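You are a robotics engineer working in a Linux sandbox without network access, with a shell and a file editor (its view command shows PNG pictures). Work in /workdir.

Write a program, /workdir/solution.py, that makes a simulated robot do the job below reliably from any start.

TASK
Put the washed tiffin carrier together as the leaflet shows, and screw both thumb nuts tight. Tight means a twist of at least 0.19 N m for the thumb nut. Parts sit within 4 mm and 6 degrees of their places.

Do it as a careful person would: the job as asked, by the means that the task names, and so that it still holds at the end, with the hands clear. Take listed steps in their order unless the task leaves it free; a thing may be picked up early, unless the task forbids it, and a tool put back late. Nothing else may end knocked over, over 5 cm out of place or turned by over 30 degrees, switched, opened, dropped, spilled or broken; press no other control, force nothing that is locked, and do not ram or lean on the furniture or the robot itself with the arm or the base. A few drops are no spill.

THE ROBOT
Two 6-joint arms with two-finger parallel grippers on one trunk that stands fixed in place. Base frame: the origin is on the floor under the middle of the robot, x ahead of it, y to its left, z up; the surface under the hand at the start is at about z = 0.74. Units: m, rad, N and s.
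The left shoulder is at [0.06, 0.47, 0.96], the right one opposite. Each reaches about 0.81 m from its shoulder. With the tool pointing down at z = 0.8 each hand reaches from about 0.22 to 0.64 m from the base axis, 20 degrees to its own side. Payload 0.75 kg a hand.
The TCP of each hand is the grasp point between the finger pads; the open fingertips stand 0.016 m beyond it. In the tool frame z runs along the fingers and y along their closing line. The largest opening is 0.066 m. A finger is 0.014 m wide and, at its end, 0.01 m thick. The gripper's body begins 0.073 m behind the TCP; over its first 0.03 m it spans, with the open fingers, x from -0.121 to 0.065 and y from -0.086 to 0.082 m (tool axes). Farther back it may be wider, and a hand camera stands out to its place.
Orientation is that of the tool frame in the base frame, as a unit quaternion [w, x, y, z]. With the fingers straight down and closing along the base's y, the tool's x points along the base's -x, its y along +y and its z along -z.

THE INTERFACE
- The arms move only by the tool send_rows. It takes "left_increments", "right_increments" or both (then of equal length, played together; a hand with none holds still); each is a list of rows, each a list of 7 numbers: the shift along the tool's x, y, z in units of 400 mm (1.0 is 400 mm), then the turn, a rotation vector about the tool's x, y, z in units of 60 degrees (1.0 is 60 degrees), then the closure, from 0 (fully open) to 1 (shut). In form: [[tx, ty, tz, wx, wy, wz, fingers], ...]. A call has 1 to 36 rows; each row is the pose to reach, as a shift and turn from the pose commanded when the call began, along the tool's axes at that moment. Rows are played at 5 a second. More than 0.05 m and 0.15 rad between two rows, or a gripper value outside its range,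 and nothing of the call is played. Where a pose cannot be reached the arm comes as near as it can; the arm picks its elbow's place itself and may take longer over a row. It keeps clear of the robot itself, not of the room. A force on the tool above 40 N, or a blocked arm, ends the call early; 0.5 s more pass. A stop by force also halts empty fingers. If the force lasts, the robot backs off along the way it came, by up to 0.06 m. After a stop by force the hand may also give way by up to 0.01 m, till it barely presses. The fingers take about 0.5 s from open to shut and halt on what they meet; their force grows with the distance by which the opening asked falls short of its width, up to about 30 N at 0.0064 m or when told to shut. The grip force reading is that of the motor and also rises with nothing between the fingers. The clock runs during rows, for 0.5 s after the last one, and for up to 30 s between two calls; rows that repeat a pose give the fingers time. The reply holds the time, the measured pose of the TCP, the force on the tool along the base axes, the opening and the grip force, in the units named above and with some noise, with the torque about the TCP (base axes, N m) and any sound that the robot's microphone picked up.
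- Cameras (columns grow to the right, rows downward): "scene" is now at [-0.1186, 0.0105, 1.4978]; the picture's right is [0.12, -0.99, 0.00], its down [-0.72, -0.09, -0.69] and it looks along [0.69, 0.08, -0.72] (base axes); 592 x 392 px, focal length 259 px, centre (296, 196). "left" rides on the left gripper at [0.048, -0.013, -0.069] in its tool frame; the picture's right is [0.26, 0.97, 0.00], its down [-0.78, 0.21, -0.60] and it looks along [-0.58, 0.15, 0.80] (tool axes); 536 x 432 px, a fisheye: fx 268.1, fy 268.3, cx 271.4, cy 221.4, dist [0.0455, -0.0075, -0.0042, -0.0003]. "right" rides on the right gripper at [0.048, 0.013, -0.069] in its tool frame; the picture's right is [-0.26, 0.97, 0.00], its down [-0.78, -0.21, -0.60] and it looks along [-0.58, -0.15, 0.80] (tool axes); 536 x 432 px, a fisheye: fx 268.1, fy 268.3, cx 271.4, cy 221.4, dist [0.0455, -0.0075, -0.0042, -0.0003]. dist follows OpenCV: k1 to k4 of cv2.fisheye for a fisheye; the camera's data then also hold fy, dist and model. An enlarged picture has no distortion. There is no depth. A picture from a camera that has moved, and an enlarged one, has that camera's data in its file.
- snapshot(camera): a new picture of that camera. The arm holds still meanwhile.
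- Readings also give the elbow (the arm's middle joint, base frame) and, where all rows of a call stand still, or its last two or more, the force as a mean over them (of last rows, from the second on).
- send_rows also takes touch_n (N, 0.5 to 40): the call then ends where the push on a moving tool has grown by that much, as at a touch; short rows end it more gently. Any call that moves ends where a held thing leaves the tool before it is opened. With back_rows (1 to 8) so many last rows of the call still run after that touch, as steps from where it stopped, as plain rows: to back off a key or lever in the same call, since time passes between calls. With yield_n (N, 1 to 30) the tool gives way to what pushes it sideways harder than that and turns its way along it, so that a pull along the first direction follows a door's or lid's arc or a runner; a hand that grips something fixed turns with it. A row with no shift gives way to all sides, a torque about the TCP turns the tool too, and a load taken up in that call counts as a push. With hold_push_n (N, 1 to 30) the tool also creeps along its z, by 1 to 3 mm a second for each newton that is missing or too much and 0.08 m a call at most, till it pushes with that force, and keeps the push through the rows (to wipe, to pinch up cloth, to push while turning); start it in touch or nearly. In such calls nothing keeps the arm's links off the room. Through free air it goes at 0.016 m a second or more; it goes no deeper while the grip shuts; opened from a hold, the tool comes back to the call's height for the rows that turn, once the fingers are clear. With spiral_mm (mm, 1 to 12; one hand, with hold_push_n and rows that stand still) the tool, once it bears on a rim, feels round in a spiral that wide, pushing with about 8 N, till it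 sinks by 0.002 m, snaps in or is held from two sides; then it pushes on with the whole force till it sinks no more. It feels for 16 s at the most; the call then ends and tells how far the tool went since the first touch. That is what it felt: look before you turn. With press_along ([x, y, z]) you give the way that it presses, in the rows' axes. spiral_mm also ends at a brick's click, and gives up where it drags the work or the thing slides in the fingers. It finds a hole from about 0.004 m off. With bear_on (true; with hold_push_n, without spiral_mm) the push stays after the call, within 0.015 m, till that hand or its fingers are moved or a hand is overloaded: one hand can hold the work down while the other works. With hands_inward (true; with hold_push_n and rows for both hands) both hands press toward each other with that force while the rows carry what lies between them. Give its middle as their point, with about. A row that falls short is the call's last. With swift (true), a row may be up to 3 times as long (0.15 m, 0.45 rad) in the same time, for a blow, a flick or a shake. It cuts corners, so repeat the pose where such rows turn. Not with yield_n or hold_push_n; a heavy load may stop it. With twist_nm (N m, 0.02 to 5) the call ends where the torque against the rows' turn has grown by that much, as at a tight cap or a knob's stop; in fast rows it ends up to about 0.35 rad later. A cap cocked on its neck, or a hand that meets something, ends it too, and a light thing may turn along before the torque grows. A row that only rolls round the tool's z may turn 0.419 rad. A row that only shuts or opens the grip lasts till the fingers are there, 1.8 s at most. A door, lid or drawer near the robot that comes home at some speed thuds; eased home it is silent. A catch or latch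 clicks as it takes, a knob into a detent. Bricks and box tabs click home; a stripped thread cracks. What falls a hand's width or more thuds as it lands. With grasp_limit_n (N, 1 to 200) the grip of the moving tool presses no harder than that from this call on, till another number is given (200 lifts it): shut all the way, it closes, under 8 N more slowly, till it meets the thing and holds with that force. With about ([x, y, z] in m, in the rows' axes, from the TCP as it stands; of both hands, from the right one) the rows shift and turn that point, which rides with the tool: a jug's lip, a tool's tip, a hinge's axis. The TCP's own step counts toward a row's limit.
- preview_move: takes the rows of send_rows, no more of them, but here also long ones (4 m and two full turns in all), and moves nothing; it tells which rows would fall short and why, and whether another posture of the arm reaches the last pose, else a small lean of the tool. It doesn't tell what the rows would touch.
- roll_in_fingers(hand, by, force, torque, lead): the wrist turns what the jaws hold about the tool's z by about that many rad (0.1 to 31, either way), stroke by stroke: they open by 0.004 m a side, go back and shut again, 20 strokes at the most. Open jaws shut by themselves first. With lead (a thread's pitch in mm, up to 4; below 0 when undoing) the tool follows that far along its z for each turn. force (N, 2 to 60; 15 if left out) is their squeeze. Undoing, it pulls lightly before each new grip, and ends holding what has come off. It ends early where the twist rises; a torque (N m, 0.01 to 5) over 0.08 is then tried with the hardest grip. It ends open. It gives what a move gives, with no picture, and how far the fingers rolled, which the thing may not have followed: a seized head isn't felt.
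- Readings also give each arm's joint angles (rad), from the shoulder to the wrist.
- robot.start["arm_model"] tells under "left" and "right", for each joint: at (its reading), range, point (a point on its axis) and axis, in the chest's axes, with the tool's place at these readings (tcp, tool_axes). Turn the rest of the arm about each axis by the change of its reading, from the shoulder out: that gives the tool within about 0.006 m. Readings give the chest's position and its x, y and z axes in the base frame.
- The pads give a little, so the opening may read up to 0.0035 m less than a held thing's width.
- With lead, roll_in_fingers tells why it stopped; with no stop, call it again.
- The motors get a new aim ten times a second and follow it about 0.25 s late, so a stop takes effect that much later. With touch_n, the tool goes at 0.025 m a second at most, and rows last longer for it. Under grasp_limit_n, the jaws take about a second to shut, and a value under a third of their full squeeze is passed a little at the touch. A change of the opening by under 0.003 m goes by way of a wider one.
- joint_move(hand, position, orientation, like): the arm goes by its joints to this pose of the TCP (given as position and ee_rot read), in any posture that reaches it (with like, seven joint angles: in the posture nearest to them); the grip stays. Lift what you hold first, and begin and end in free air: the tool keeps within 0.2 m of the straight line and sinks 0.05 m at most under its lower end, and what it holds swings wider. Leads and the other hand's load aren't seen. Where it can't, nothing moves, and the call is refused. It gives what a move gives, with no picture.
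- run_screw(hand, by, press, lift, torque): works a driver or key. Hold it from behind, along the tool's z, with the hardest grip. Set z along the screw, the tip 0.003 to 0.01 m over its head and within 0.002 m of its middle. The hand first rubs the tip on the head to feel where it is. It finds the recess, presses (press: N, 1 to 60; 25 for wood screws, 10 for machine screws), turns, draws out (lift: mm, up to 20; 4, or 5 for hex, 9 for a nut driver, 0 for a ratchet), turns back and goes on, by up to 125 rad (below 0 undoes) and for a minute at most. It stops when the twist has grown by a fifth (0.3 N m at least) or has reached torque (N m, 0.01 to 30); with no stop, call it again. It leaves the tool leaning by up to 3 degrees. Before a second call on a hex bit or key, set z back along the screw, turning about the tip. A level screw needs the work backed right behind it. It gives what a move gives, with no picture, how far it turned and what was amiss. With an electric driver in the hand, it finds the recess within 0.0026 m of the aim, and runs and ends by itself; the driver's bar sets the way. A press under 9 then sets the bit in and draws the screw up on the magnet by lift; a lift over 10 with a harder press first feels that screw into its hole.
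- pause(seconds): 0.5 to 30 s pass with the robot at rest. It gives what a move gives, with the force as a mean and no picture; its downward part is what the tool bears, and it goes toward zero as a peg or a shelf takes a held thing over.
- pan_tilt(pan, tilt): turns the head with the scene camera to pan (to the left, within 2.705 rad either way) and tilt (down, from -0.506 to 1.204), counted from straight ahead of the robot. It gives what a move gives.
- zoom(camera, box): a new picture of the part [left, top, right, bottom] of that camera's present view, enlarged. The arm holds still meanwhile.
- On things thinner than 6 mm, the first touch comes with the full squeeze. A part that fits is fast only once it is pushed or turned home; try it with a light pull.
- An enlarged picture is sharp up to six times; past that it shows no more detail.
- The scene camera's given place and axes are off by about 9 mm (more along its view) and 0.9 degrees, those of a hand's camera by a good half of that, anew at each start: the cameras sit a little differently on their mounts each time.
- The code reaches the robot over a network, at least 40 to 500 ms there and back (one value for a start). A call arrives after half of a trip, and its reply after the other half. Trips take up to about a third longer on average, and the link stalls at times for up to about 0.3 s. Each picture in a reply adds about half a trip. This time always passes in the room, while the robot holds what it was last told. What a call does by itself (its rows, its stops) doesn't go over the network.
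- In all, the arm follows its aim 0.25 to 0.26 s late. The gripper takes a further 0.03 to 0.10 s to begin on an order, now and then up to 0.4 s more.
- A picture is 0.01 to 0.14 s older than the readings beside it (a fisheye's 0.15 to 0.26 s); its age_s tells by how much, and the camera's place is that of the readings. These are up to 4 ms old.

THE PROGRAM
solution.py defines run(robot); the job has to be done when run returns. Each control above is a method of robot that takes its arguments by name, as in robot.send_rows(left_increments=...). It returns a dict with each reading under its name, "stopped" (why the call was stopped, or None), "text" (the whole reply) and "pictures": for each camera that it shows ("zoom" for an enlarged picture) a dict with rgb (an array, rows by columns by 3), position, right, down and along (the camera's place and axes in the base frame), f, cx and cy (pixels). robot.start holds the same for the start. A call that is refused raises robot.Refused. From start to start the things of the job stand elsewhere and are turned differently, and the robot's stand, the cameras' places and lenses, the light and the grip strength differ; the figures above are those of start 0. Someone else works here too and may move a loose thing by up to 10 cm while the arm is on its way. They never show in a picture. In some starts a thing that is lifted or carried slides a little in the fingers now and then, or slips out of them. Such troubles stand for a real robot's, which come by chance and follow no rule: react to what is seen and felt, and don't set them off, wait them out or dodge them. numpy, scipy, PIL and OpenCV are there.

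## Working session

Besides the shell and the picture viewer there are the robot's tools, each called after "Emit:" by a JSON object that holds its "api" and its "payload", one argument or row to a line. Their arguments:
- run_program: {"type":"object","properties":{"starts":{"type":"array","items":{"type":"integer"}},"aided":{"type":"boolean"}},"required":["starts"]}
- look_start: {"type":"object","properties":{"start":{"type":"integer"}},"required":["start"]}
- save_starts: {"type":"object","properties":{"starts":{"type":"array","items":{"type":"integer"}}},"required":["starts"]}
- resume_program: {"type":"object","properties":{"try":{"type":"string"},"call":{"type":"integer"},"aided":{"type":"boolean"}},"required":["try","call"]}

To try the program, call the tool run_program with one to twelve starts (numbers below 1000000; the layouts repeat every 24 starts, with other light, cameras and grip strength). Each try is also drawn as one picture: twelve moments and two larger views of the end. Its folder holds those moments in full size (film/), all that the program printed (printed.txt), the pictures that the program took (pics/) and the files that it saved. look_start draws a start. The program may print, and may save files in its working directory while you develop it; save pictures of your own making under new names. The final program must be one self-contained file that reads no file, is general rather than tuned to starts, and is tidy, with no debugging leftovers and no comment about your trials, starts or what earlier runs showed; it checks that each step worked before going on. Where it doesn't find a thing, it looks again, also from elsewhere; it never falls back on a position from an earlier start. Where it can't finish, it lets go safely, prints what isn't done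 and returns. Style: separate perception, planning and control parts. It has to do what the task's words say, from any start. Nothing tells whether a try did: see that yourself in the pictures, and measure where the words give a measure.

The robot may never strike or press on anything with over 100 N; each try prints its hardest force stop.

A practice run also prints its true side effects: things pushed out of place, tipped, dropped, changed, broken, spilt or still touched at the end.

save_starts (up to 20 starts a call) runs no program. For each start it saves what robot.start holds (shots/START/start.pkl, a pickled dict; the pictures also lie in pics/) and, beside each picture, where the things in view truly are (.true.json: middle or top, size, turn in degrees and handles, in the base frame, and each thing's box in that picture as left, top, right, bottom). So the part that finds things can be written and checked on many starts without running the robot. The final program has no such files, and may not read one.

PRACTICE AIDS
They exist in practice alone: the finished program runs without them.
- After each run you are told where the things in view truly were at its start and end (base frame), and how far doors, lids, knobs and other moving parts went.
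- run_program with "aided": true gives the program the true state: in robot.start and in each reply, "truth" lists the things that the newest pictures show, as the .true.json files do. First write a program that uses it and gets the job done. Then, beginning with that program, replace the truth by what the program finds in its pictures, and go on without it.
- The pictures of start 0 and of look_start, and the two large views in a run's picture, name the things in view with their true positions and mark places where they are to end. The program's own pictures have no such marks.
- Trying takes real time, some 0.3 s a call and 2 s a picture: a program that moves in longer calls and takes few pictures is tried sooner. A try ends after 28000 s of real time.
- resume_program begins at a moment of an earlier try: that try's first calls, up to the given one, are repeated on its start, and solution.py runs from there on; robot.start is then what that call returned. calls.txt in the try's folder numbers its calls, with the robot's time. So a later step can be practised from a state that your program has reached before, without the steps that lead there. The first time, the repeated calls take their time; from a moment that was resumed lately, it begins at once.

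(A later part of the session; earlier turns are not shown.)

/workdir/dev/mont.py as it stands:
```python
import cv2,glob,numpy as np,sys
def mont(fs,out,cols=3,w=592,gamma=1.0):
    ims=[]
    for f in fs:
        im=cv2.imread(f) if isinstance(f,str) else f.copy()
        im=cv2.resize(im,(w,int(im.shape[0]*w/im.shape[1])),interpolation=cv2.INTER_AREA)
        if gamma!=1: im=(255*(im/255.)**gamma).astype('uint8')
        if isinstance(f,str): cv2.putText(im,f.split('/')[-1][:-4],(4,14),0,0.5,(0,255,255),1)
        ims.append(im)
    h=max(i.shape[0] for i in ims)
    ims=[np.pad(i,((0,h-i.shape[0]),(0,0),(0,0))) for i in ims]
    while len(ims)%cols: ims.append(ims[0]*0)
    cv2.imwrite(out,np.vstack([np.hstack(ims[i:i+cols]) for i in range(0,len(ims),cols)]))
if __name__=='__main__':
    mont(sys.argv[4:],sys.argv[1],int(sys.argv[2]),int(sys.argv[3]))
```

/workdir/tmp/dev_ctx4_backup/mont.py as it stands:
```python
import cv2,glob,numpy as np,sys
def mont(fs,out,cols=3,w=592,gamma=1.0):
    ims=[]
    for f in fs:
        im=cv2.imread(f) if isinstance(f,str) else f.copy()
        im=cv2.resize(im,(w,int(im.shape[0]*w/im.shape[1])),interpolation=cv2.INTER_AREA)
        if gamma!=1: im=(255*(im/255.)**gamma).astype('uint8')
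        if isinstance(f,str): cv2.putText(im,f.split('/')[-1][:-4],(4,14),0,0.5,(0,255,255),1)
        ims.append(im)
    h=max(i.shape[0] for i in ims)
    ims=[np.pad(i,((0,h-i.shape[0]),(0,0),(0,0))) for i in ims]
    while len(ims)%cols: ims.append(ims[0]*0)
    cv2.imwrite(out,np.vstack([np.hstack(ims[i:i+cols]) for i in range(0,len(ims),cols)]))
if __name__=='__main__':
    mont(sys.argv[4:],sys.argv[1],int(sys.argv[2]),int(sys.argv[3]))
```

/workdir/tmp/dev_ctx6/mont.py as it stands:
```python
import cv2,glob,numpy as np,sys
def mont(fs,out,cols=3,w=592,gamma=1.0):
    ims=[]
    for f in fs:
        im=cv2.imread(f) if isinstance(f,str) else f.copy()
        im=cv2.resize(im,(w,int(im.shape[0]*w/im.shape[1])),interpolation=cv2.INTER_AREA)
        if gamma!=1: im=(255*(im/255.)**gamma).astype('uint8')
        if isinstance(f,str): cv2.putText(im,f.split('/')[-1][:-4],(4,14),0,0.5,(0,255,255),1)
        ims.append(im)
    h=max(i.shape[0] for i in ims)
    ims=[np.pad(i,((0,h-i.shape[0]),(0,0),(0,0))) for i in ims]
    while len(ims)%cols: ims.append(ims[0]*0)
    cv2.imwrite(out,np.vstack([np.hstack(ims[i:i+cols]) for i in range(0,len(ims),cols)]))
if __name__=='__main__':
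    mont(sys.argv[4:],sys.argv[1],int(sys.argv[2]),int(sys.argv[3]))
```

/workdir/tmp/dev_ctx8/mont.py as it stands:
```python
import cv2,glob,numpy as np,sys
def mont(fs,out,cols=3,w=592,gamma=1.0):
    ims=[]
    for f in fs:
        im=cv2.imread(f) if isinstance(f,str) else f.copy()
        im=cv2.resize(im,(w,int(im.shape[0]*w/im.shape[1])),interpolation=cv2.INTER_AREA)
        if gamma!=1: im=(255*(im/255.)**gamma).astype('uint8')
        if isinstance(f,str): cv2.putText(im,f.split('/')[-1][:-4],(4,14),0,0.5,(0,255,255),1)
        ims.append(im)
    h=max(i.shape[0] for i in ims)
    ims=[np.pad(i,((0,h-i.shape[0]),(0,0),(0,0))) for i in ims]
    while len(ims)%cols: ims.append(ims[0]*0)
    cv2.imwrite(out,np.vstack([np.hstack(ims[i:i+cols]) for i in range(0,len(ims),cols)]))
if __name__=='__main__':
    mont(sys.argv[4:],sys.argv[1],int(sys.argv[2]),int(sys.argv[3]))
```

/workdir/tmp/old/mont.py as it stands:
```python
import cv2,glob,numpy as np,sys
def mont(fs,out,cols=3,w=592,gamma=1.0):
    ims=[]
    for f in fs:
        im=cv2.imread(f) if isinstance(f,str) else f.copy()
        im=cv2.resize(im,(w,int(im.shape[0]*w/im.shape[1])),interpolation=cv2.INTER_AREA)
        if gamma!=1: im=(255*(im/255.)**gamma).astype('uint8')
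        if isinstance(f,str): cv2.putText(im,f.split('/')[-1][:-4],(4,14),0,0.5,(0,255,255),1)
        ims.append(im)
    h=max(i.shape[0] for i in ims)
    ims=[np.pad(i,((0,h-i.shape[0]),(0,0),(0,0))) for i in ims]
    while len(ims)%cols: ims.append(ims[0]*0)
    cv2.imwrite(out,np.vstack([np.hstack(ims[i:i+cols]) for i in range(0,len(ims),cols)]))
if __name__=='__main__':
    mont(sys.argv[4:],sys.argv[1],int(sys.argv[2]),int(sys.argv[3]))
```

Emit:
{"api": "run_program", "payload": {
  "starts": [200,201,202,203,204,205,206,207,208,209,210,211],
  "aided": false
}}

```text
start 200: the program ran to its end; ended at 1270 s after 667 calls; force stops 0; side effects: none; picture: runs/042_start200/film.png
truly, at the start (base frame, m): carrier frame middle [0.432, 0.003, 0.841], turned 89.0 degrees; food tin middle [0.598, -0.249, 0.777], turned 108.0 degrees; food tin middle [0.353, 0.261, 0.777], turned 93.0 degrees; food tin middle [0.588, 0.238, 0.777], turned 108.0 degrees; tin lid middle [0.406, -0.293, 0.766], turned -140.0 degrees; carrying handle middle [0.607, -0.012, 0.786], turned -76.0 degrees; thumb nut middle [0.262, 0.001, 0.748], turned 71.0 degrees; thumb nut middle [0.287, -0.265, 0.758], turned -110.0 degrees; brown draining board middle [0.459, -0.044, 0.745], turned -89.0 degrees
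truly, at the end (base frame, m): carrier frame middle [0.375, 0.008, 0.841], turned 80.0 degrees; food tin middle [0.377, 0.009, 0.783], turned 80.0 degrees; food tin middle [0.376, 0.009, 0.833], turned -101.0 degrees; food tin middle [0.375, 0.009, 0.883], turned 79.0 degrees; tin lid middle [0.373, 0.009, 0.921], turned 150.0 degrees; carrying handle middle [0.376, 0.009, 0.951], turned -101.0 degrees; thumb nut middle [0.389, 0.081, 0.927], turned 27.0 degrees; thumb nut middle [0.362, -0.064, 0.927], turned -18.0 degrees; steamer pot middle [0.372, 0.934, 0.827], turned -123.0 degrees
Trouble: no hand can bring the nut to its place

start 201: the program ran to its end; ended at 1120 s after 538 calls; force stops 0; side effects: none; picture: runs/042_start201/film.png
truly, at the start (base frame, m): carrier frame middle [0.438, -0.133, 0.841], turned 4.0 degrees; food tin middle [0.559, -0.411, 0.777], turned 41.0 degrees; food tin middle [0.35, 0.13, 0.777], turned -126.0 degrees; food tin middle [0.535, 0.043, 0.777], turned -83.0 degrees; tin lid middle [0.342, -0.426, 0.766], turned -68.0 degrees; carrying handle middle [0.577, -0.176, 0.786], turned -85.0 degrees; thumb nut middle [0.32, -0.264, 0.758], turned -137.0 degrees; thumb nut middle [0.313, -0.196, 0.758], turned 138.0 degrees; brown draining board middle [0.452, -0.18, 0.745], turned -88.0 degrees
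truly, at the end (base frame, m): carrier frame middle [0.35, -0.037, 0.841], turned 87.0 degrees; food tin middle [0.349, -0.038, 0.783], turned 87.0 degrees; food tin middle [0.35, -0.038, 0.833], turned -94.0 degrees; food tin middle [0.349, -0.038, 0.883], turned -93.0 degrees; tin lid middle [0.349, -0.039, 0.921], turned -147.0 degrees; carrying handle middle [0.35, -0.036, 0.951], turned -93.0 degrees; thumb nut middle [0.346, -0.111, 0.927], turned -57.0 degrees; thumb nut middle [0.354, 0.037, 0.927], turned 65.0 degrees; steamer pot middle [0.372, 0.834, 0.827], turned -123.0 degrees; stock pot middle [-0.004, 0.83, 0.84], turned -116.0 degrees; deep pan middle [-0.005, 0.838, 0.837], turned -90.0 degrees

start 202: the program ran to its end; ended at 1087 s after 529 calls; force stops 0; side effects: none; picture: runs/042_start202/film.png
truly, at the start (base frame, m): carrier frame middle [0.386, -0.126, 0.841], turned -90.0 degrees; food tin middle [0.525, -0.385, 0.777], turned -7.0 degrees; food tin middle [0.331, 0.178, 0.777], turned 102.0 degrees; food tin middle [0.538, 0.122, 0.777], turned -166.0 degrees; tin lid middle [0.319, -0.389, 0.766], turned -97.0 degrees; carrying handle middle [0.549, -0.104, 0.786], turned -3.0 degrees; thumb nut middle [0.349, -0.278, 0.758], turned 49.0 degrees; thumb nut middle [0.215, -0.277, 0.752], turned 61.0 degrees; brown draining board middle [0.406, -0.126, 0.745], turned -90.0 degrees
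truly, at the end (base frame, m): carrier frame middle [0.347, -0.028, 0.841], turned -96.0 degrees; food tin middle [0.347, -0.029, 0.783], turned 83.0 degrees; food tin middle [0.348, -0.029, 0.833], turned -96.0 degrees; food tin middle [0.349, -0.028, 0.883], turned 83.0 degrees; tin lid middle [0.349, -0.028, 0.921], turned -131.0 degrees; carrying handle middle [0.347, -0.028, 0.951], turned 83.0 degrees; thumb nut middle [0.356, 0.045, 0.927], turned -56.0 degrees; thumb nut middle [0.339, -0.102, 0.927], turned -56.0 degrees; steamer pot middle [0.322, 0.884, 0.827], turned -123.0 degrees

start 203: the program ran to its end; ended at 1265 s after 658 calls; force stops 0; side effects: none; picture: runs/042_start203/film.png
truly, at the start (base frame, m): carrier frame middle [0.372, -0.053, 0.841], turned -91.0 degrees; food tin middle [0.522, -0.344, 0.777], turned -58.0 degrees; food tin middle [0.298, 0.15, 0.777], turned 138.0 degrees; food tin middle [0.499, 0.166, 0.777], turned -109.0 degrees; tin lid middle [0.284, -0.277, 0.766], turned 36.0 degrees; carrying handle middle [0.48, -0.173, 0.786], turned -174.0 degrees; thumb nut middle [0.606, -0.06, 0.748], turned 14.0 degrees; thumb nut middle [0.196, -0.163, 0.753], turned 90.0 degrees; brown draining board middle [0.392, -0.053, 0.745], turned -91.0 degrees
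truly, at the end (base frame, m): carrier frame middle [0.355, -0.018, 0.841], turned -96.0 degrees; food tin middle [0.354, -0.018, 0.783], turned -96.0 degrees; food tin middle [0.355, -0.018, 0.833], turned -97.0 degrees; food tin middle [0.355, -0.018, 0.883], turned -97.0 degrees; tin lid middle [0.356, -0.018, 0.921], turned -88.0 degrees; carrying handle middle [0.354, -0.018, 0.951], turned -97.0 degrees; thumb nut middle [0.363, 0.056, 0.927], turned -90.0 degrees; thumb nut middle [0.347, -0.092, 0.927], turned -29.0 degrees; steamer pot middle [0.322, 0.934, 0.827], turned -123.0 degrees

start 204: the program ran to its end; ended at 351 s after 196 calls; force stops 0; side effects: none; picture: runs/042_start204/film.png
truly, at the start (base frame, m): carrier frame middle [0.421, -0.17, 0.841], turned -90.0 degrees; food tin middle [0.575, -0.439, 0.777], turned 91.0 degrees; food tin middle [0.358, 0.133, 0.777], turned -111.0 degrees; food tin middle [0.546, 0.144, 0.777], turned 105.0 degrees; tin lid middle [0.383, -0.482, 0.766], turned 1.0 degrees; carrying handle middle [0.597, -0.064, 0.786], turned -128.0 degrees; thumb nut middle [0.528, -0.273, 0.758], turned 76.0 degrees; thumb nut middle [0.266, -0.271, 0.758], turned 49.0 degrees; brown draining board middle [0.441, -0.17, 0.745], turned -90.0 degrees
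truly, at the end (base frame, m): carrier frame middle [0.334, -0.076, 0.841], turned -36.0 degrees; food tin middle [0.335, -0.078, 0.783], turned 164.0 degrees; food tin middle [0.358, 0.133, 0.777], turned -111.0 degrees; food tin middle [0.546, 0.144, 0.777], turned 105.0 degrees; tin lid middle [0.383, -0.481, 0.766], turned 1.0 degrees; carrying handle middle [0.597, -0.064, 0.786], turned -128.0 degrees; thumb nut middle [0.528, -0.273, 0.758], turned 76.0 degrees; thumb nut middle [0.267, -0.271, 0.758], turned 49.0 degrees; steamer pot middle [0.372, 0.834, 0.827], turned -123.0 degrees
Trouble: the tin did not go on to the rods
TypeError: 'NoneType' object is not subscriptable
TypeError: 'NoneType' object is not subscriptable
TypeError: 'NoneType' object is not subscriptable
TypeError: 'NoneType' object is not subscriptable
Not done: a tin is not in its place
Not done: a tin is not in its place
Not done: a tin is not in its place
Not done: a lid is not in its place
Not done: a handle is not in its place
Not done: a nut is not in its place
Not done: a nut is not in its place
Not done: a nut is not tight
Not done: a nut is not tight

start 205: the program ran to its end; ended at 1155 s after 587 calls; force stops 0; side effects: none; picture: runs/042_start205/film.png
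truly, at the start (base frame, m): carrier frame middle [0.414, -0.025, 0.841], turned -114.0 degrees; food tin middle [0.521, -0.251, 0.777], turned 169.0 degrees; food tin middle [0.305, 0.286, 0.777], turned -61.0 degrees; food tin middle [0.532, 0.286, 0.777], turned 123.0 degrees; tin lid middle [0.316, -0.313, 0.766], turned 52.0 degrees; carrying handle middle [0.577, -0.047, 0.786], turned 74.0 degrees; thumb nut middle [0.477, 0.147, 0.758], turned -177.0 degrees; thumb nut middle [0.209, -0.12, 0.751], turned 98.0 degrees; brown draining board middle [0.4, -0.024, 0.745], turned -90.0 degrees
truly, at the end (base frame, m): carrier frame middle [0.384, -0.005, 0.841], turned -101.0 degrees; food tin middle [0.385, -0.003, 0.783], turned -101.0 degrees; food tin middle [0.386, -0.004, 0.833], turned 79.0 degrees; food tin middle [0.386, -0.004, 0.883], turned 79.0 degrees; tin lid middle [0.387, -0.003, 0.921], turned -49.0 degrees; carrying handle middle [0.384, -0.004, 0.951], turned 79.0 degrees; thumb nut middle [0.398, 0.068, 0.927], turned 132.0 degrees; thumb nut middle [0.37, -0.077, 0.927], turned -36.0 degrees; steamer pot middle [0.322, 0.934, 0.827], turned -123.0 degrees

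start 206: the program ran to its end; ended at 1239 s after 598 calls; force stops 0; side effects: none; picture: runs/042_start206/film.png
truly, at the start (base frame, m): carrier frame middle [0.452, -0.013, 0.841], turned -103.0 degrees; food tin middle [0.566, -0.256, 0.777], turned -2.0 degrees; food tin middle [0.334, 0.337, 0.777], turned -168.0 degrees; food tin middle [0.555, 0.266, 0.777], turned -96.0 degrees; tin lid middle [0.361, -0.24, 0.766], turned -108.0 degrees; carrying handle middle [0.607, 0.065, 0.786], turned 60.0 degrees; thumb nut middle [0.264, 0.033, 0.75], turned 59.0 degrees; thumb nut middle [0.335, -0.063, 0.758], turned -97.0 degrees; brown draining board middle [0.456, 0.062, 0.745], turned -90.0 degrees
truly, at the end (base frame, m): carrier frame middle [0.381, 0.01, 0.841], turned -95.0 degrees; food tin middle [0.382, 0.011, 0.783], turned 85.0 degrees; food tin middle [0.381, 0.01, 0.833], turned -95.0 degrees; food tin middle [0.382, 0.01, 0.883], turned -95.0 degrees; tin lid middle [0.382, 0.011, 0.921], turned -172.0 degrees; carrying handle middle [0.382, 0.01, 0.951], turned 85.0 degrees; thumb nut middle [0.387, 0.083, 0.927], turned 109.0 degrees; thumb nut middle [0.375, -0.064, 0.927], turned -138.0 degrees

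start 207: the program ran to its end; ended at 1535 s after 674 calls; force stops 0; side effects: none; picture: runs/042_start207/film.png
truly, at the start (base frame, m): carrier frame middle [0.37, -0.108, 0.841], turned 167.0 degrees; food tin middle [0.544, -0.355, 0.777], turned 119.0 degrees; food tin middle [0.284, 0.195, 0.777], turned 127.0 degrees; food tin middle [0.52, 0.227, 0.777], turned -160.0 degrees; tin lid middle [0.324, -0.372, 0.766], turned -69.0 degrees; carrying handle middle [0.636, -0.121, 0.752], turned -82.0 degrees; thumb nut middle [0.224, -0.109, 0.758], turned 180.0 degrees; thumb nut middle [0.523, -0.221, 0.758], turned 148.0 degrees; brown draining board middle [0.401, -0.052, 0.745], turned -88.0 degrees
truly, at the end (base frame, m): carrier frame middle [0.364, -0.009, 0.841], turned 79.0 degrees; food tin middle [0.364, -0.008, 0.783], turned 79.0 degrees; food tin middle [0.364, -0.008, 0.833], turned -102.0 degrees; food tin middle [0.363, -0.009, 0.883], turned -101.0 degrees; tin lid middle [0.363, -0.01, 0.921], turned 86.0 degrees; carrying handle middle [0.365, -0.008, 0.951], turned -102.0 degrees; thumb nut middle [0.378, 0.064, 0.927], turned -101.0 degrees; thumb nut middle [0.349, -0.081, 0.927], turned 118.0 degrees; steamer pot middle [0.322, 0.984, 0.827], turned -123.0 degrees
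Trouble: the left arm was stopped: stopped in row 9 (left hand): the held thing left the tool; the commanded pose is now the measured one

start 208: the program ran to its end; ended at 1213 s after 574 calls; force stops 0; side effects: none; picture: runs/042_start208/film.png
truly, at the start (base frame, m): carrier frame middle [0.505, -0.036, 0.841], turned 0.0 degrees; food tin middle [0.586, -0.262, 0.777], turned -122.0 degrees; food tin middle [0.324, 0.319, 0.777], turned 54.0 degrees; food tin middle [0.554, 0.35, 0.777], turned 84.0 degrees; tin lid middle [0.31, -0.137, 0.766], turned 174.0 degrees; carrying handle middle [0.653, 0.111, 0.776], turned -93.0 degrees; thumb nut middle [0.265, 0.104, 0.751], turned -82.0 degrees; thumb nut middle [0.327, 0.167, 0.758], turned 163.0 degrees; brown draining board middle [0.455, 0.04, 0.745], turned -90.0 degrees
truly, at the end (base frame, m): carrier frame middle [0.387, -0.001, 0.841], turned 83.0 degrees; food tin middle [0.387, -0.002, 0.783], turned -97.0 degrees; food tin middle [0.387, -0.002, 0.833], turned -98.0 degrees; food tin middle [0.387, -0.002, 0.883], turned 82.0 degrees; tin lid middle [0.387, -0.003, 0.921], turned -121.0 degrees; carrying handle middle [0.388, -0.001, 0.951], turned -97.0 degrees; thumb nut middle [0.396, 0.072, 0.927], turned -55.0 degrees; thumb nut middle [0.378, -0.075, 0.927], turned 60.0 degrees
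Trouble: the right arm was stopped: stopped in row 9 (right hand): the held thing left the tool; the commanded pose is now the measured one

start 209: the program ran to its end; ended at 1241 s after 601 calls; force stops 0; side effects: none; picture: runs/042_start209/film.png
truly, at the start (base frame, m): carrier frame middle [0.382, 0.037, 0.841], turned -90.0 degrees; food tin middle [0.558, -0.191, 0.777], turned -101.0 degrees; food tin middle [0.294, 0.342, 0.777], turned 177.0 degrees; food tin middle [0.488, 0.324, 0.777], turned -59.0 degrees; tin lid middle [0.294, -0.201, 0.766], turned -5.0 degrees; carrying handle middle [0.541, 0.045, 0.786], turned -54.0 degrees; thumb nut middle [0.473, 0.16, 0.758], turned 66.0 degrees; thumb nut middle [0.212, -0.058, 0.751], turned 38.0 degrees; brown draining board middle [0.402, 0.037, 0.745], turned -90.0 degrees
truly, at the end (base frame, m): carrier frame middle [0.381, 0.001, 0.841], turned -101.0 degrees; food tin middle [0.381, 0.001, 0.783], turned -101.0 degrees; food tin middle [0.381, 0.001, 0.833], turned -100.0 degrees; food tin middle [0.382, 0.001, 0.883], turned -101.0 degrees; tin lid middle [0.382, 0.001, 0.921], turned 106.0 degrees; carrying handle middle [0.381, 0.001, 0.951], turned -101.0 degrees; thumb nut middle [0.394, 0.074, 0.927], turned 43.0 degrees; thumb nut middle [0.367, -0.072, 0.927], turned -63.0 degrees

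start 210: the program ran to its end; ended at 1252 s after 587 calls; force stops 0; side effects: none; picture: runs/042_start210/film.png
truly, at the start (base frame, m): carrier frame middle [0.382, -0.12, 0.841], turned -91.0 degrees; food tin middle [0.52, -0.337, 0.777], turned 66.0 degrees; food tin middle [0.284, 0.14, 0.777], turned -132.0 degrees; food tin middle [0.516, 0.094, 0.777], turned -173.0 degrees; tin lid middle [0.315, -0.38, 0.766], turned -87.0 degrees; carrying handle middle [0.51, -0.088, 0.786], turned -93.0 degrees; thumb nut middle [0.234, -0.239, 0.758], turned -109.0 degrees; thumb nut middle [0.253, -0.158, 0.758], turned -124.0 degrees; brown draining board middle [0.402, -0.12, 0.745], turned -91.0 degrees
truly, at the end (base frame, m): carrier frame middle [0.352, -0.024, 0.841], turned -97.0 degrees; food tin middle [0.351, -0.025, 0.783], turned 82.0 degrees; food tin middle [0.352, -0.024, 0.833], turned -98.0 degrees; food tin middle [0.353, -0.024, 0.883], turned 83.0 degrees; tin lid middle [0.353, -0.023, 0.921], turned 131.0 degrees; carrying handle middle [0.352, -0.023, 0.951], turned -98.0 degrees; thumb nut middle [0.342, -0.098, 0.927], turned 87.0 degrees; thumb nut middle [0.361, 0.049, 0.927], turned -99.0 degrees; steamer pot middle [0.322, 0.884, 0.827], turned -123.0 degrees

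start 211: the program ran to its end; ended at 1142 s after 567 calls; force stops 0; side effects: none; picture: runs/042_start211/film.png
truly, at the start (base frame, m): carrier frame middle [0.425, 0.018, 0.841], turned -90.0 degrees; food tin middle [0.536, -0.297, 0.777], turned -77.0 degrees; food tin middle [0.321, 0.308, 0.777], turned -99.0 degrees; food tin middle [0.571, 0.246, 0.777], turned -145.0 degrees; tin lid middle [0.355, -0.263, 0.766], turned -11.0 degrees; carrying handle middle [0.599, -0.002, 0.786], turned -143.0 degrees; thumb nut middle [0.29, 0.127, 0.758], turned 159.0 degrees; thumb nut middle [0.29, -0.001, 0.758], turned 88.0 degrees; brown draining board middle [0.445, 0.018, 0.745], turned -90.0 degrees
truly, at the end (base frame, m): carrier frame middle [0.378, 0.0, 0.841], turned -99.0 degrees; food tin middle [0.379, -0.001, 0.783], turned -99.0 degrees; food tin middle [0.379, -0.001, 0.833], turned 81.0 degrees; food tin middle [0.378, -0.001, 0.883], turned -99.0 degrees; tin lid middle [0.377, -0.002, 0.921], turned -108.0 degrees; carrying handle middle [0.378, -0.001, 0.951], turned 80.0 degrees; thumb nut middle [0.39, 0.073, 0.927], turned -2.0 degrees; thumb nut middle [0.366, -0.073, 0.927], turned 119.0 degrees
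```

```bash
cd /workdir; awk '{printf "%s:%s:%s ",$1,$2,substr($4,1,5)}' runs/042_start204/calls.txt; echo; ls runs/042_start204/pics | grep png | tr '\n' ' '
```

```text
1:0.9:joint 2:1.3:snaps 3:8.8:send_ 4:10.1:joint 5:10.4:snaps 6:14.4:send_ 7:15.9:pan_t 8:16.3:snaps 9:16.8:zoom 10:17.3:zoom 11:19.2:zoom 12:19.9:zoom 13:20.6:zoom 14:21.6:zoom 15:22.5:zoom 16:23.6:zoom 17:24.1:zoom 18:25.5:zoom 19:26.1:zoom 20:26.9:zoom 21:27.7:zoom 22:28.5:zoom 23:32.0:zoom 24:33.5:zoom 25:34.6:zoom 26:39.0:send_ 27:39.3:snaps 28:43.5:send_ 29:43.9:snaps 30:50.0:send_ 31:54.1:send_ 32:54.5:snaps 33:58.7:send_ 34:59.1:snaps 35:65.2:send_ 36:69.9:send_ 37:70.2:snaps 38:71.3:snaps 39:71.8:zoom 40:77.4:send_ 41:82.5:send_ 42:82.8:snaps 43:83.8:snaps 44:84.3:zoom 45:90.2:send_ 46:90.5:zoom 47:99.0:send_ 48:103.8:send_ 49:104.1:snaps 50:107.8:send_ 51:109.3:send_ 52:111.9:send_ 53:112.2:snaps 54:112.7:zoom 55:119.4:send_ 56:119.7:snaps 57:120.2:zoom 58:125.3:send_ 59:126.5:send_ 60:129.6:send_ 61:129.9:snaps 62:130.4:zoom 63:134.5:send_ 64:139.4:send_ 65:139.8:snaps 66:143.6:send_ 67:145.1:send_ 68:147.7:send_ 69:148.0:snaps 70:148.5:zoom 71:155.3:send_ 72:161.6:send_ 73:161.9:snaps 74:162.4:snaps 75:162.9:zoom 76:163.4:zoom 77:169.2:send_ 78:169.5:snaps 79:170.0:snaps 80:170.5:zoom 81:171.0:zoom 82:176.5:send_ 83:176.8:snaps 84:177.3:snaps 85:177.8:zoom 86:178.3:zoom 87:183.9:send_ 88:184.3:snaps 89:184.8:snaps 90:185.2:zoom 91:185.8:zoom 92:191.3:send_ 93:191.6:snaps 94:192.1:snaps 95:192.6:zoom 96:193.1:zoom 97:198.6:send_ 98:199.0:snaps 99:199.5:snaps 100:200.0:zoom 101:200.5:zoom 102:205.8:send_ 103:208.6:send_ 104:208.9:snaps 105:209.4:snaps 106:209.9:zoom 107:210.4:zoom 108:215.8:send_ 109:216.2:snaps 110:216.7:snaps 111:217.2:zoom 112:217.7:zoom 113:222.9:send_ 114:223.2:snaps 115:223.7:snaps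 116:224.2:zoom 117:224.7:zoom 118:229.9:send_ 119:232.8:send_ 120:233.1:snaps 121:233.6:snaps 122:234.1:zoom 123:234.6:zoom 124:240.3:send_ 125:240.6:snaps 126:241.1:snaps 127:241.6:zoom 128:242.2:zoom 129:247.3:send_ 130:247.7:snaps 131:248.2:snaps 132:248.6:zoom 133:249.2:zoom 134:254.2:send_ 135:256.6:send_ 136:257.0:snaps 137:257.5:snaps 138:258.0:zoom 139:258.5:zoom 140:264.1:send_ 141:264.4:snaps 142:264.9:snaps 143:265.4:zoom 144:265.9:zoom 145:271.4:send_ 146:271.8:snaps 147:272.3:snaps 148:272.8:zoom 149:273.3:zoom 150:278.6:send_ 151:278.9:snaps 152:279.4:snaps 153:279.9:zoom 154:280.4:zoom 155:285.4:send_ 156:288.3:send_ 157:288.6:snaps 158:289.1:snaps 159:289.6:zoom 160:290.1:zoom 161:295.8:send_ 162:301.9:send_ 163:302.2:zoom 164:302.7:zoom 165:304.0:zoom 166:304.7:zoom 167:305.6:zoom 168:307.1:zoom 169:308.2:zoom 170:308.8:zoom 171:309.3:zoom 172:310.6:zoom 173:311.3:zoom 174:312.1:zoom 175:313.6:zoom 176:314.7:zoom 177:315.3:zoom 178:315.8:zoom 179:317.0:zoom 180:317.7:zoom 181:318.5:zoom 182:320.0:zoom 183:321.1:zoom 184:321.7:zoom 185:322.2:zoom 186:323.5:zoom 187:324.3:zoom 188:325.1:zoom 189:327.2:zoom 190:328.4:zoom 191:329.8:joint 192:338.8:send_ 193:339.9:joint 194:341.3:send_ 195:344.3:send_ 196:350.5:send_ 
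000_left.png 000_right.png 000_scene.png 002_left.png 006_right.png 010_scene.png 011_zoom.png 012_zoom.png 013_zoom.png 014_zoom.png 015_zoom.png 016_zoom.png 018_zoom.png 019_zoom.png 020_zoom.png 021_zoom.png 022_zoom.png 023_zoom.png 024_zoom.png 026_zoom.png 027_zoom.png 028_zoom.png 030_zoom.png 033_left.png 035_left.png 039_right.png 042_right.png 046_right.png 047_right.png 049_zoom.png 053_right.png 055_right.png 056_zoom.png 059_zoom.png 063_right.png 068_right.png 069_zoom.png 072_right.png 073_zoom.png 078_right.png 079_zoom.png 083_right.png 088_right.png 089_zoom.png 093_right.png 094_left.png 095_zoom.png 096_zoom.png 099_right.png 100_left.png 101_zoom.png 102_zoom.png 104_right.png 105_left.png 106_zoom.png 107_zoom.png 110_right.png 111_left.png 112_zoom.png 113_zoom.png 116_right.png 117_left.png 118_zoom.png 119_zoom.png 121_right.png 122_left.png 123_zoom.png 124_zoom.png 128_right.png 129_left.png 130_zoom.png 131_zoom.png 133_right.png 134_left.png 135_zoom.png 137_zoom.png 139_right.png 140_left.png 141_zoom.png 142_zoom.png 146_right.png 147_left.png 148_zoom.png 149_zoom.png 151_right.png 152_left.png 153_zoom.png 154_zoom.png 157_right.png 158_left.png 159_zoom.png 160_zoom.png 163_right.png 164_left.png 165_zoom.png 166_zoom.png 169_right.png 170_left.png 171_zoom.png 172_zoom.png 174_right.png 175_left.png 176_zoom.png 177_zoom.png 180_right.png 181_left.png 182_zoom.png 183_zoom.png 186_right.png 187_left.png 188_zoom.png 189_zoom.png 193_zoom.png 194_zoom.png 195_zoom.png 196_zoom.png 197_zoom.png 198_zoom.png 199_zoom.png 200_zoom.png 201_zoom.png 202_zoom.png 203_zoom.png 204_zoom.png 206_zoom.png 207_zoom.png 208_zoom.png 209_zoom.png 210_zoom.png 211_zoom.png 212_zoom.png 213_zoom.png 214_zoom.png 215_zoom.png 216_zoom.png 217_zoom.png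 218_zoom.png 219_zoom.png 220_zoom.png 221_zoom.png 
```

View /workdir/runs/042_start204/film.png

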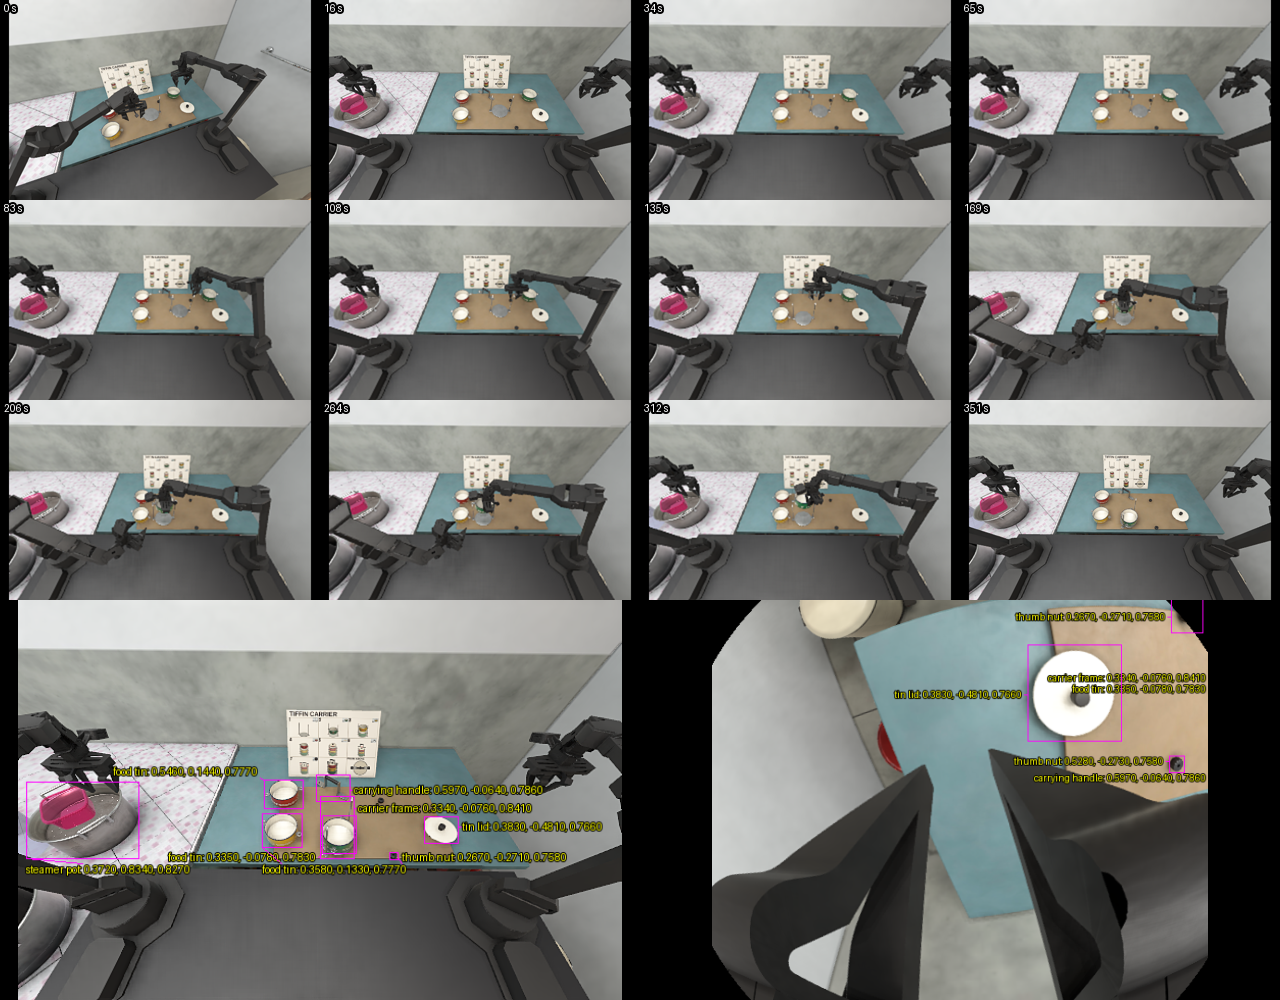

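```bash
cd /workdir/runs/042_start204/pics; python ../../../dev/mont.py /workdir/tmp/m.png 4 400 063_right.png 068_right.png 069_zoom.png 072_right.png 073_zoom.png 078_right.png 079_zoom.png 088_right.png 093_right.png 094_left.png 095_zoom.png 096_zoom.png 099_right.png 101_zoom.png 102_zoom.png 106_zoom.png; python ../../../dev/mont.py /workdir/tmp/m2.png 4 400 107_zoom.png 112_zoom.png 113_zoom.png 119_zoom.png 124_zoom.png 131_zoom.png 137_zoom.png 142_zoom.png 149_zoom.png 154_zoom.png 160_zoom.png 166_zoom.png 172_zoom.png 177_zoom.png 183_zoom.png 189_zoom.png
```

```text
(no output)
```

View /workdir/tmp/m.png

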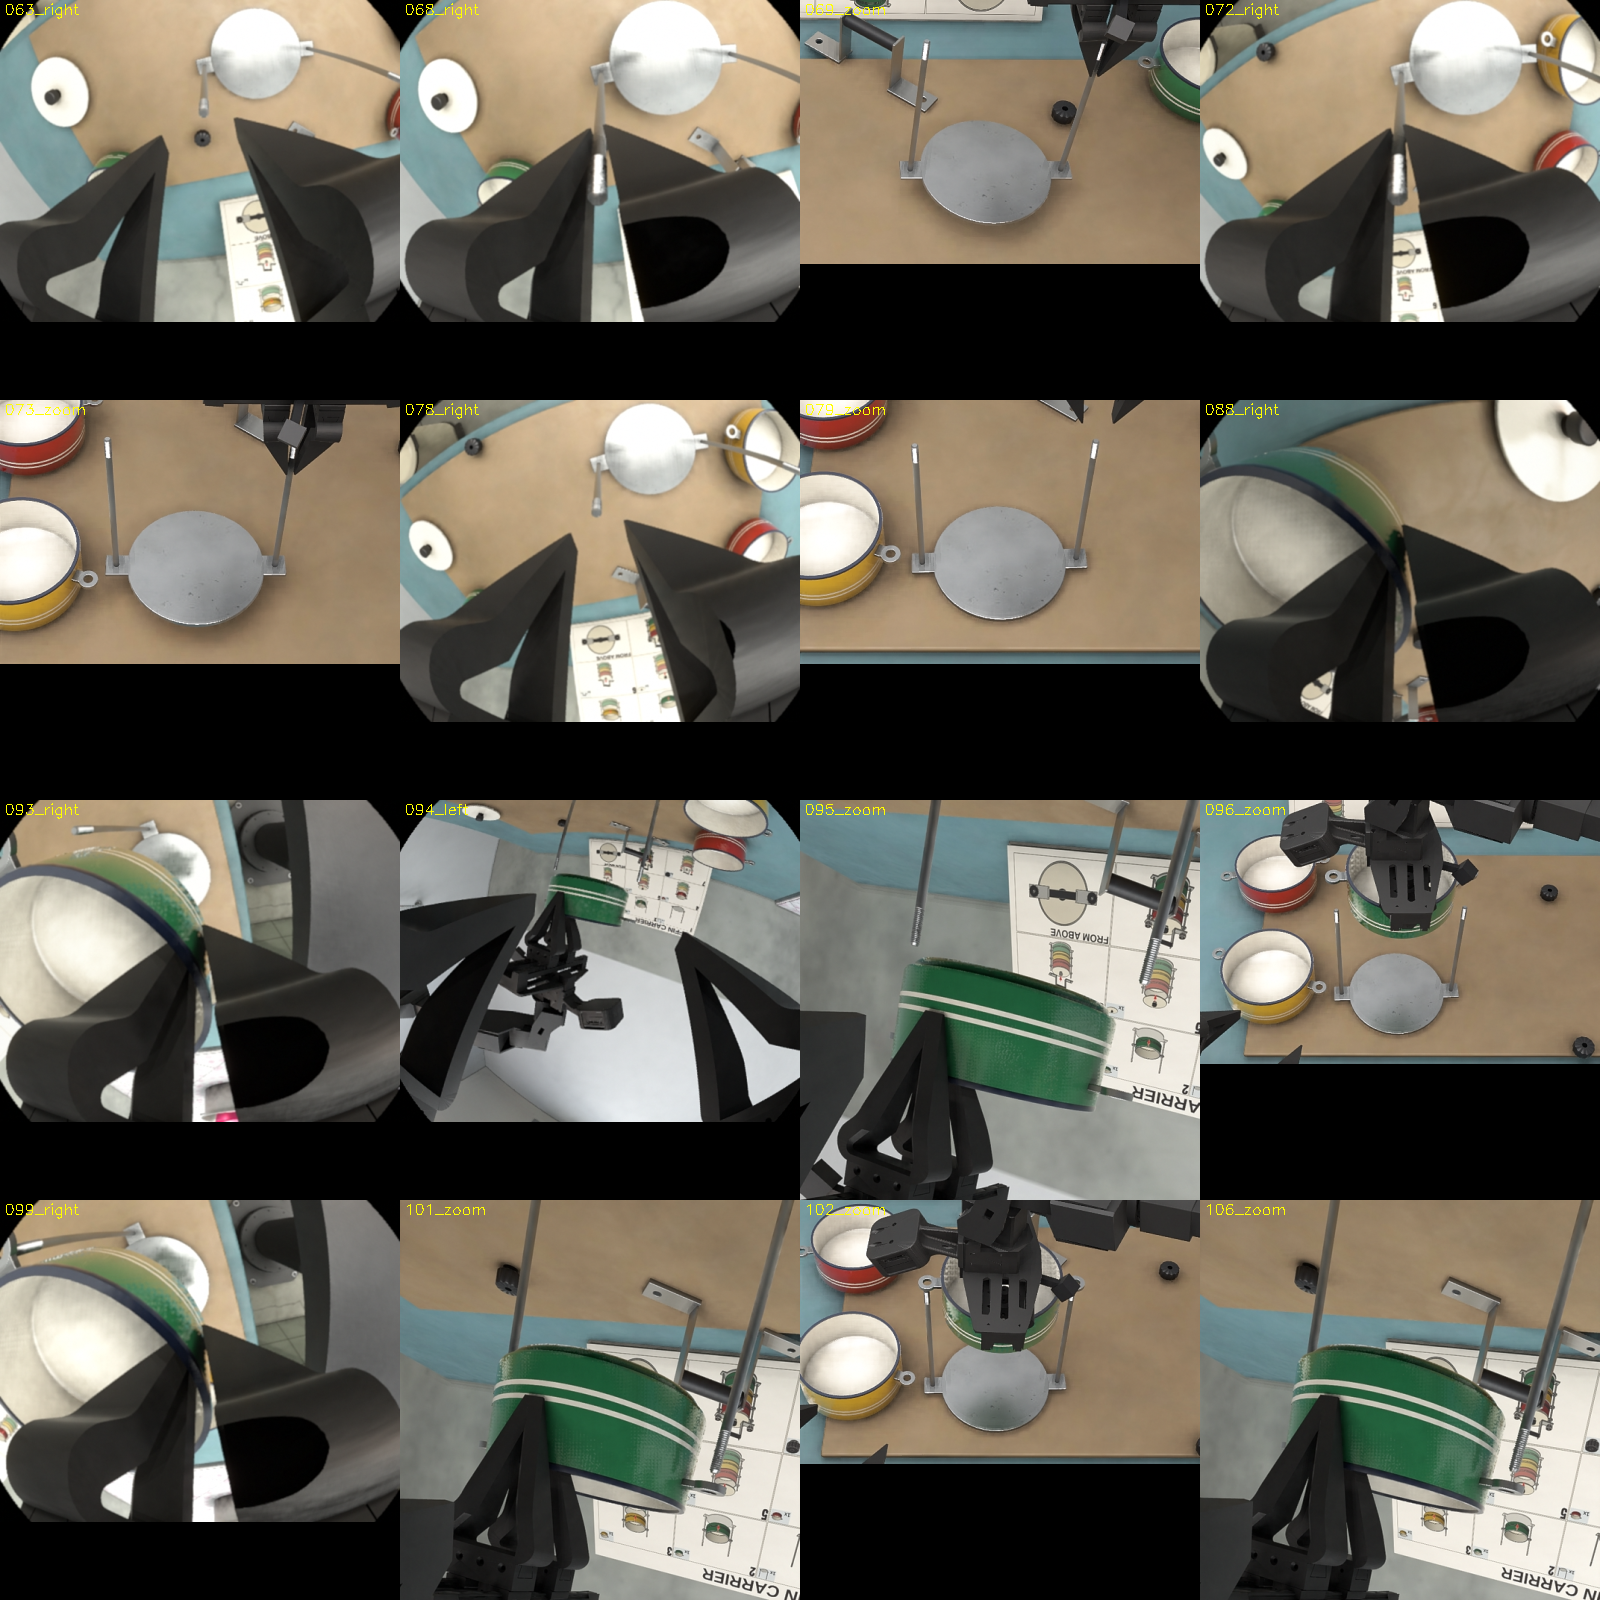

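View /workdir/tmp/m2.png

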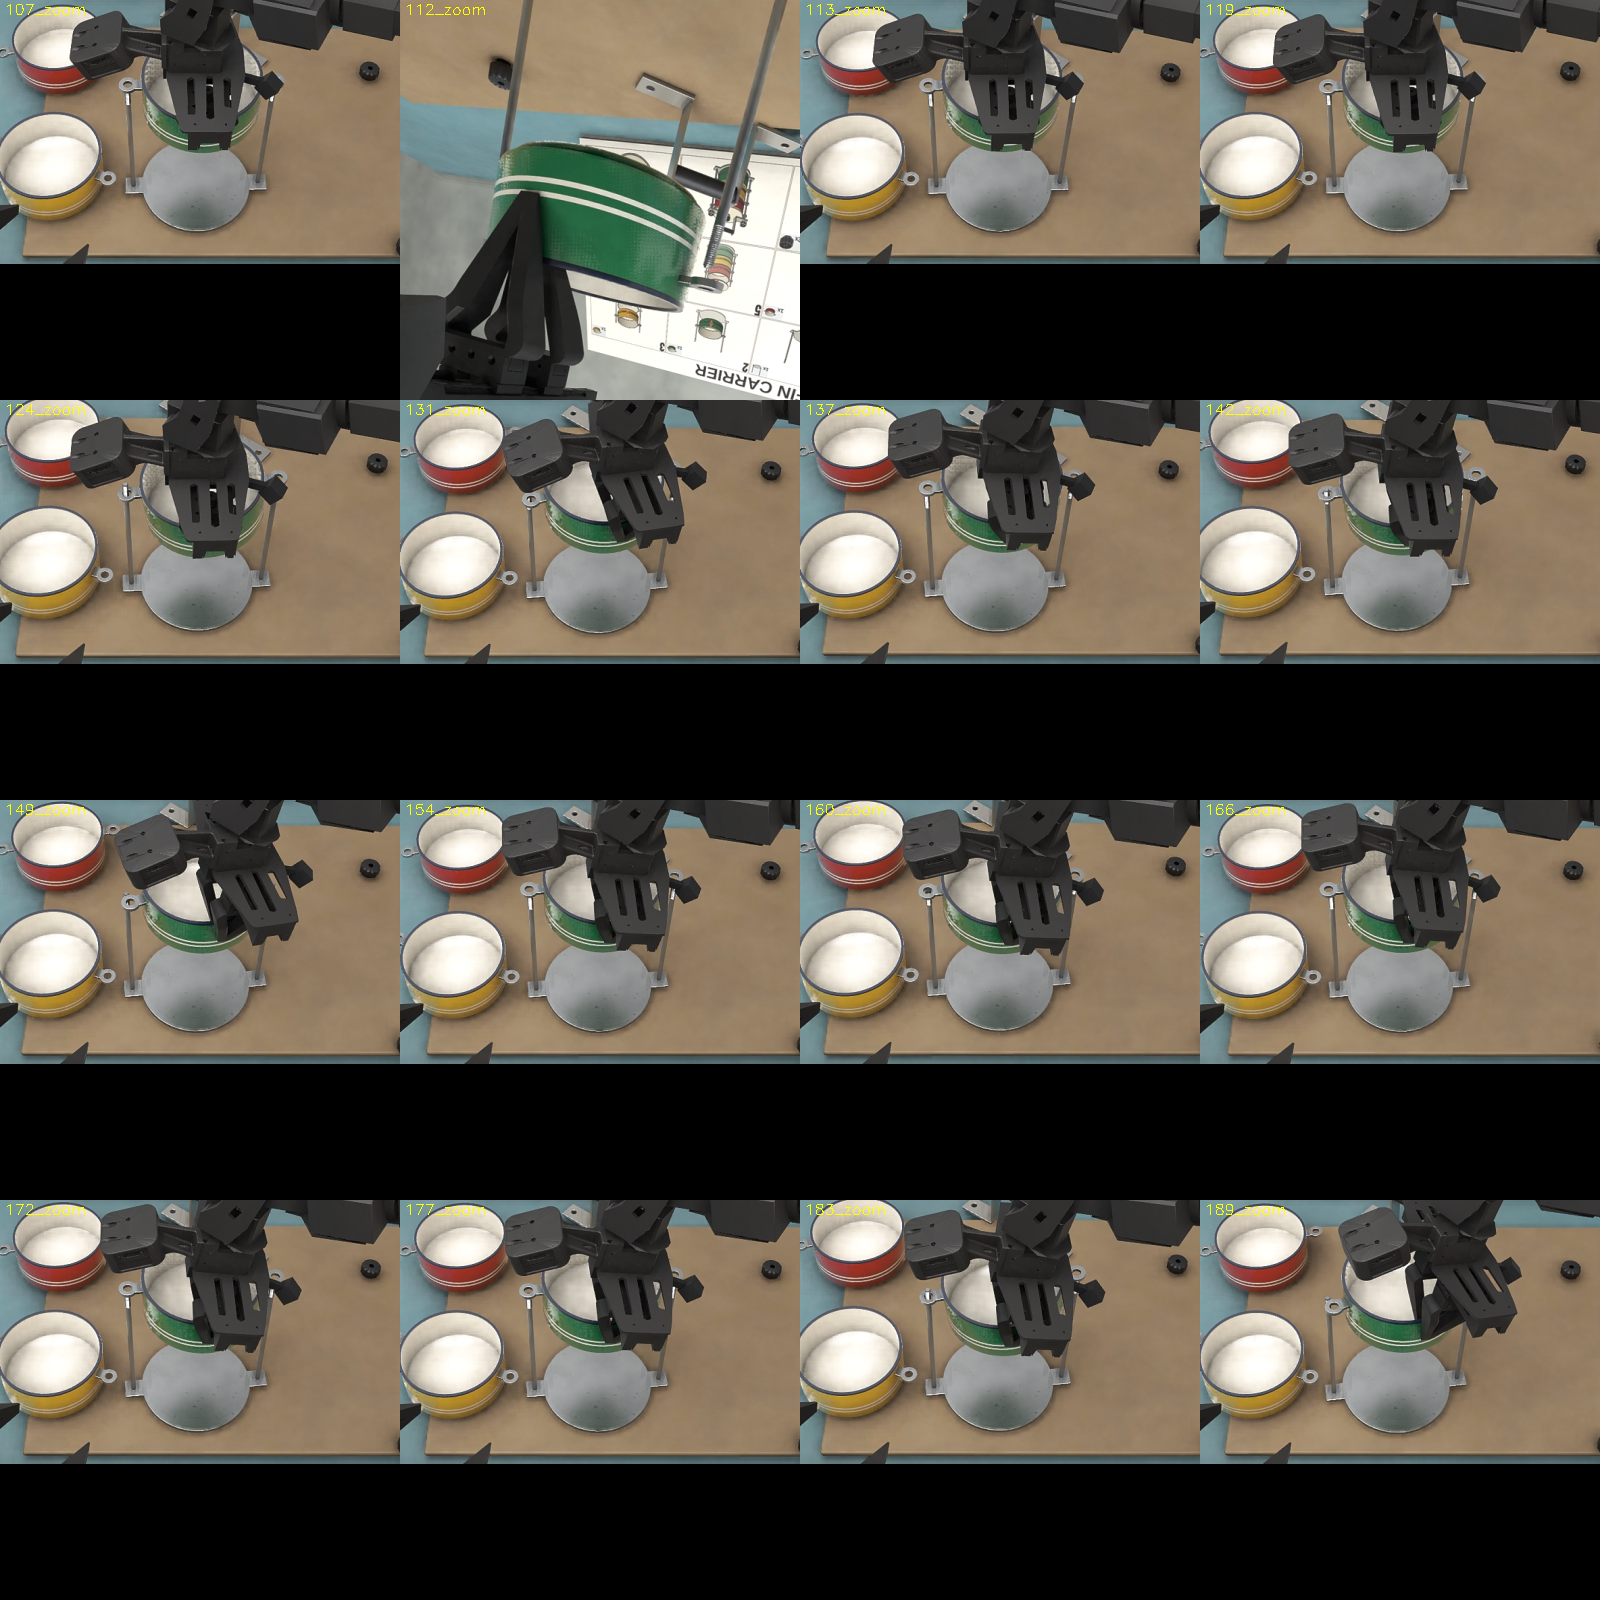

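```bash
cd /workdir/runs/042_start204/pics; python - <<'E'
import cv2,numpy as np,json
ims=[]
for f in ['102','107','113','119','124','131','137','142','149','154','160','166']:
    im=cv2.imread(f+'_zoom.png')[70:200,160:440]; im=cv2.resize(im,None,fx=2,fy=2,interpolation=cv2.INTER_CUBIC); cv2.putText(im,f,(5,20),0,0.7,(0,255,255),2); ims.append(im)
cv2.imwrite('/workdir/tmp/m.png',np.vstack([np.hstack(ims[k:k+3]) for k in range(0,12,3)]))
print(open('101_zoom.json').read()[:700]); print(open('099_right.json').read()[:700])
E
python ../../../dev/mont.py /workdir/tmp/m2.png 4 400 193_zoom.png 194_zoom.png 195_zoom.png 196_zoom.png 197_zoom.png 198_zoom.png 199_zoom.png 200_zoom.png 201_zoom.png 202_zoom.png 203_zoom.png 204_zoom.png 118_zoom.png 123_zoom.png 135_zoom.png 141_zoom.png
```

```text
{"position": [0.0849, 0.1317, 0.9709], "right": [0.3265, 0.9086, -0.2605], "down": [-0.1364, 0.3179, 0.9383], "along": [0.9353, -0.2708, 0.2277], "f": 635.7, "cx": 297.8, "cy": 647.8, "age_s": 0.197}
{"position": [0.275, -0.0841, 1.0079], "right": [-0.9409, 0.3387, 0.007], "down": [0.2778, 0.7599, 0.5876], "along": [0.1937, 0.5548, -0.8091], "f": 268.1, "cx": 271.4, "cy": 221.4, "fy": 268.3, "dist": [0.0455, -0.0075, -0.0042, -0.0003], "model": "fisheye", "age_s": 0.187}
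```

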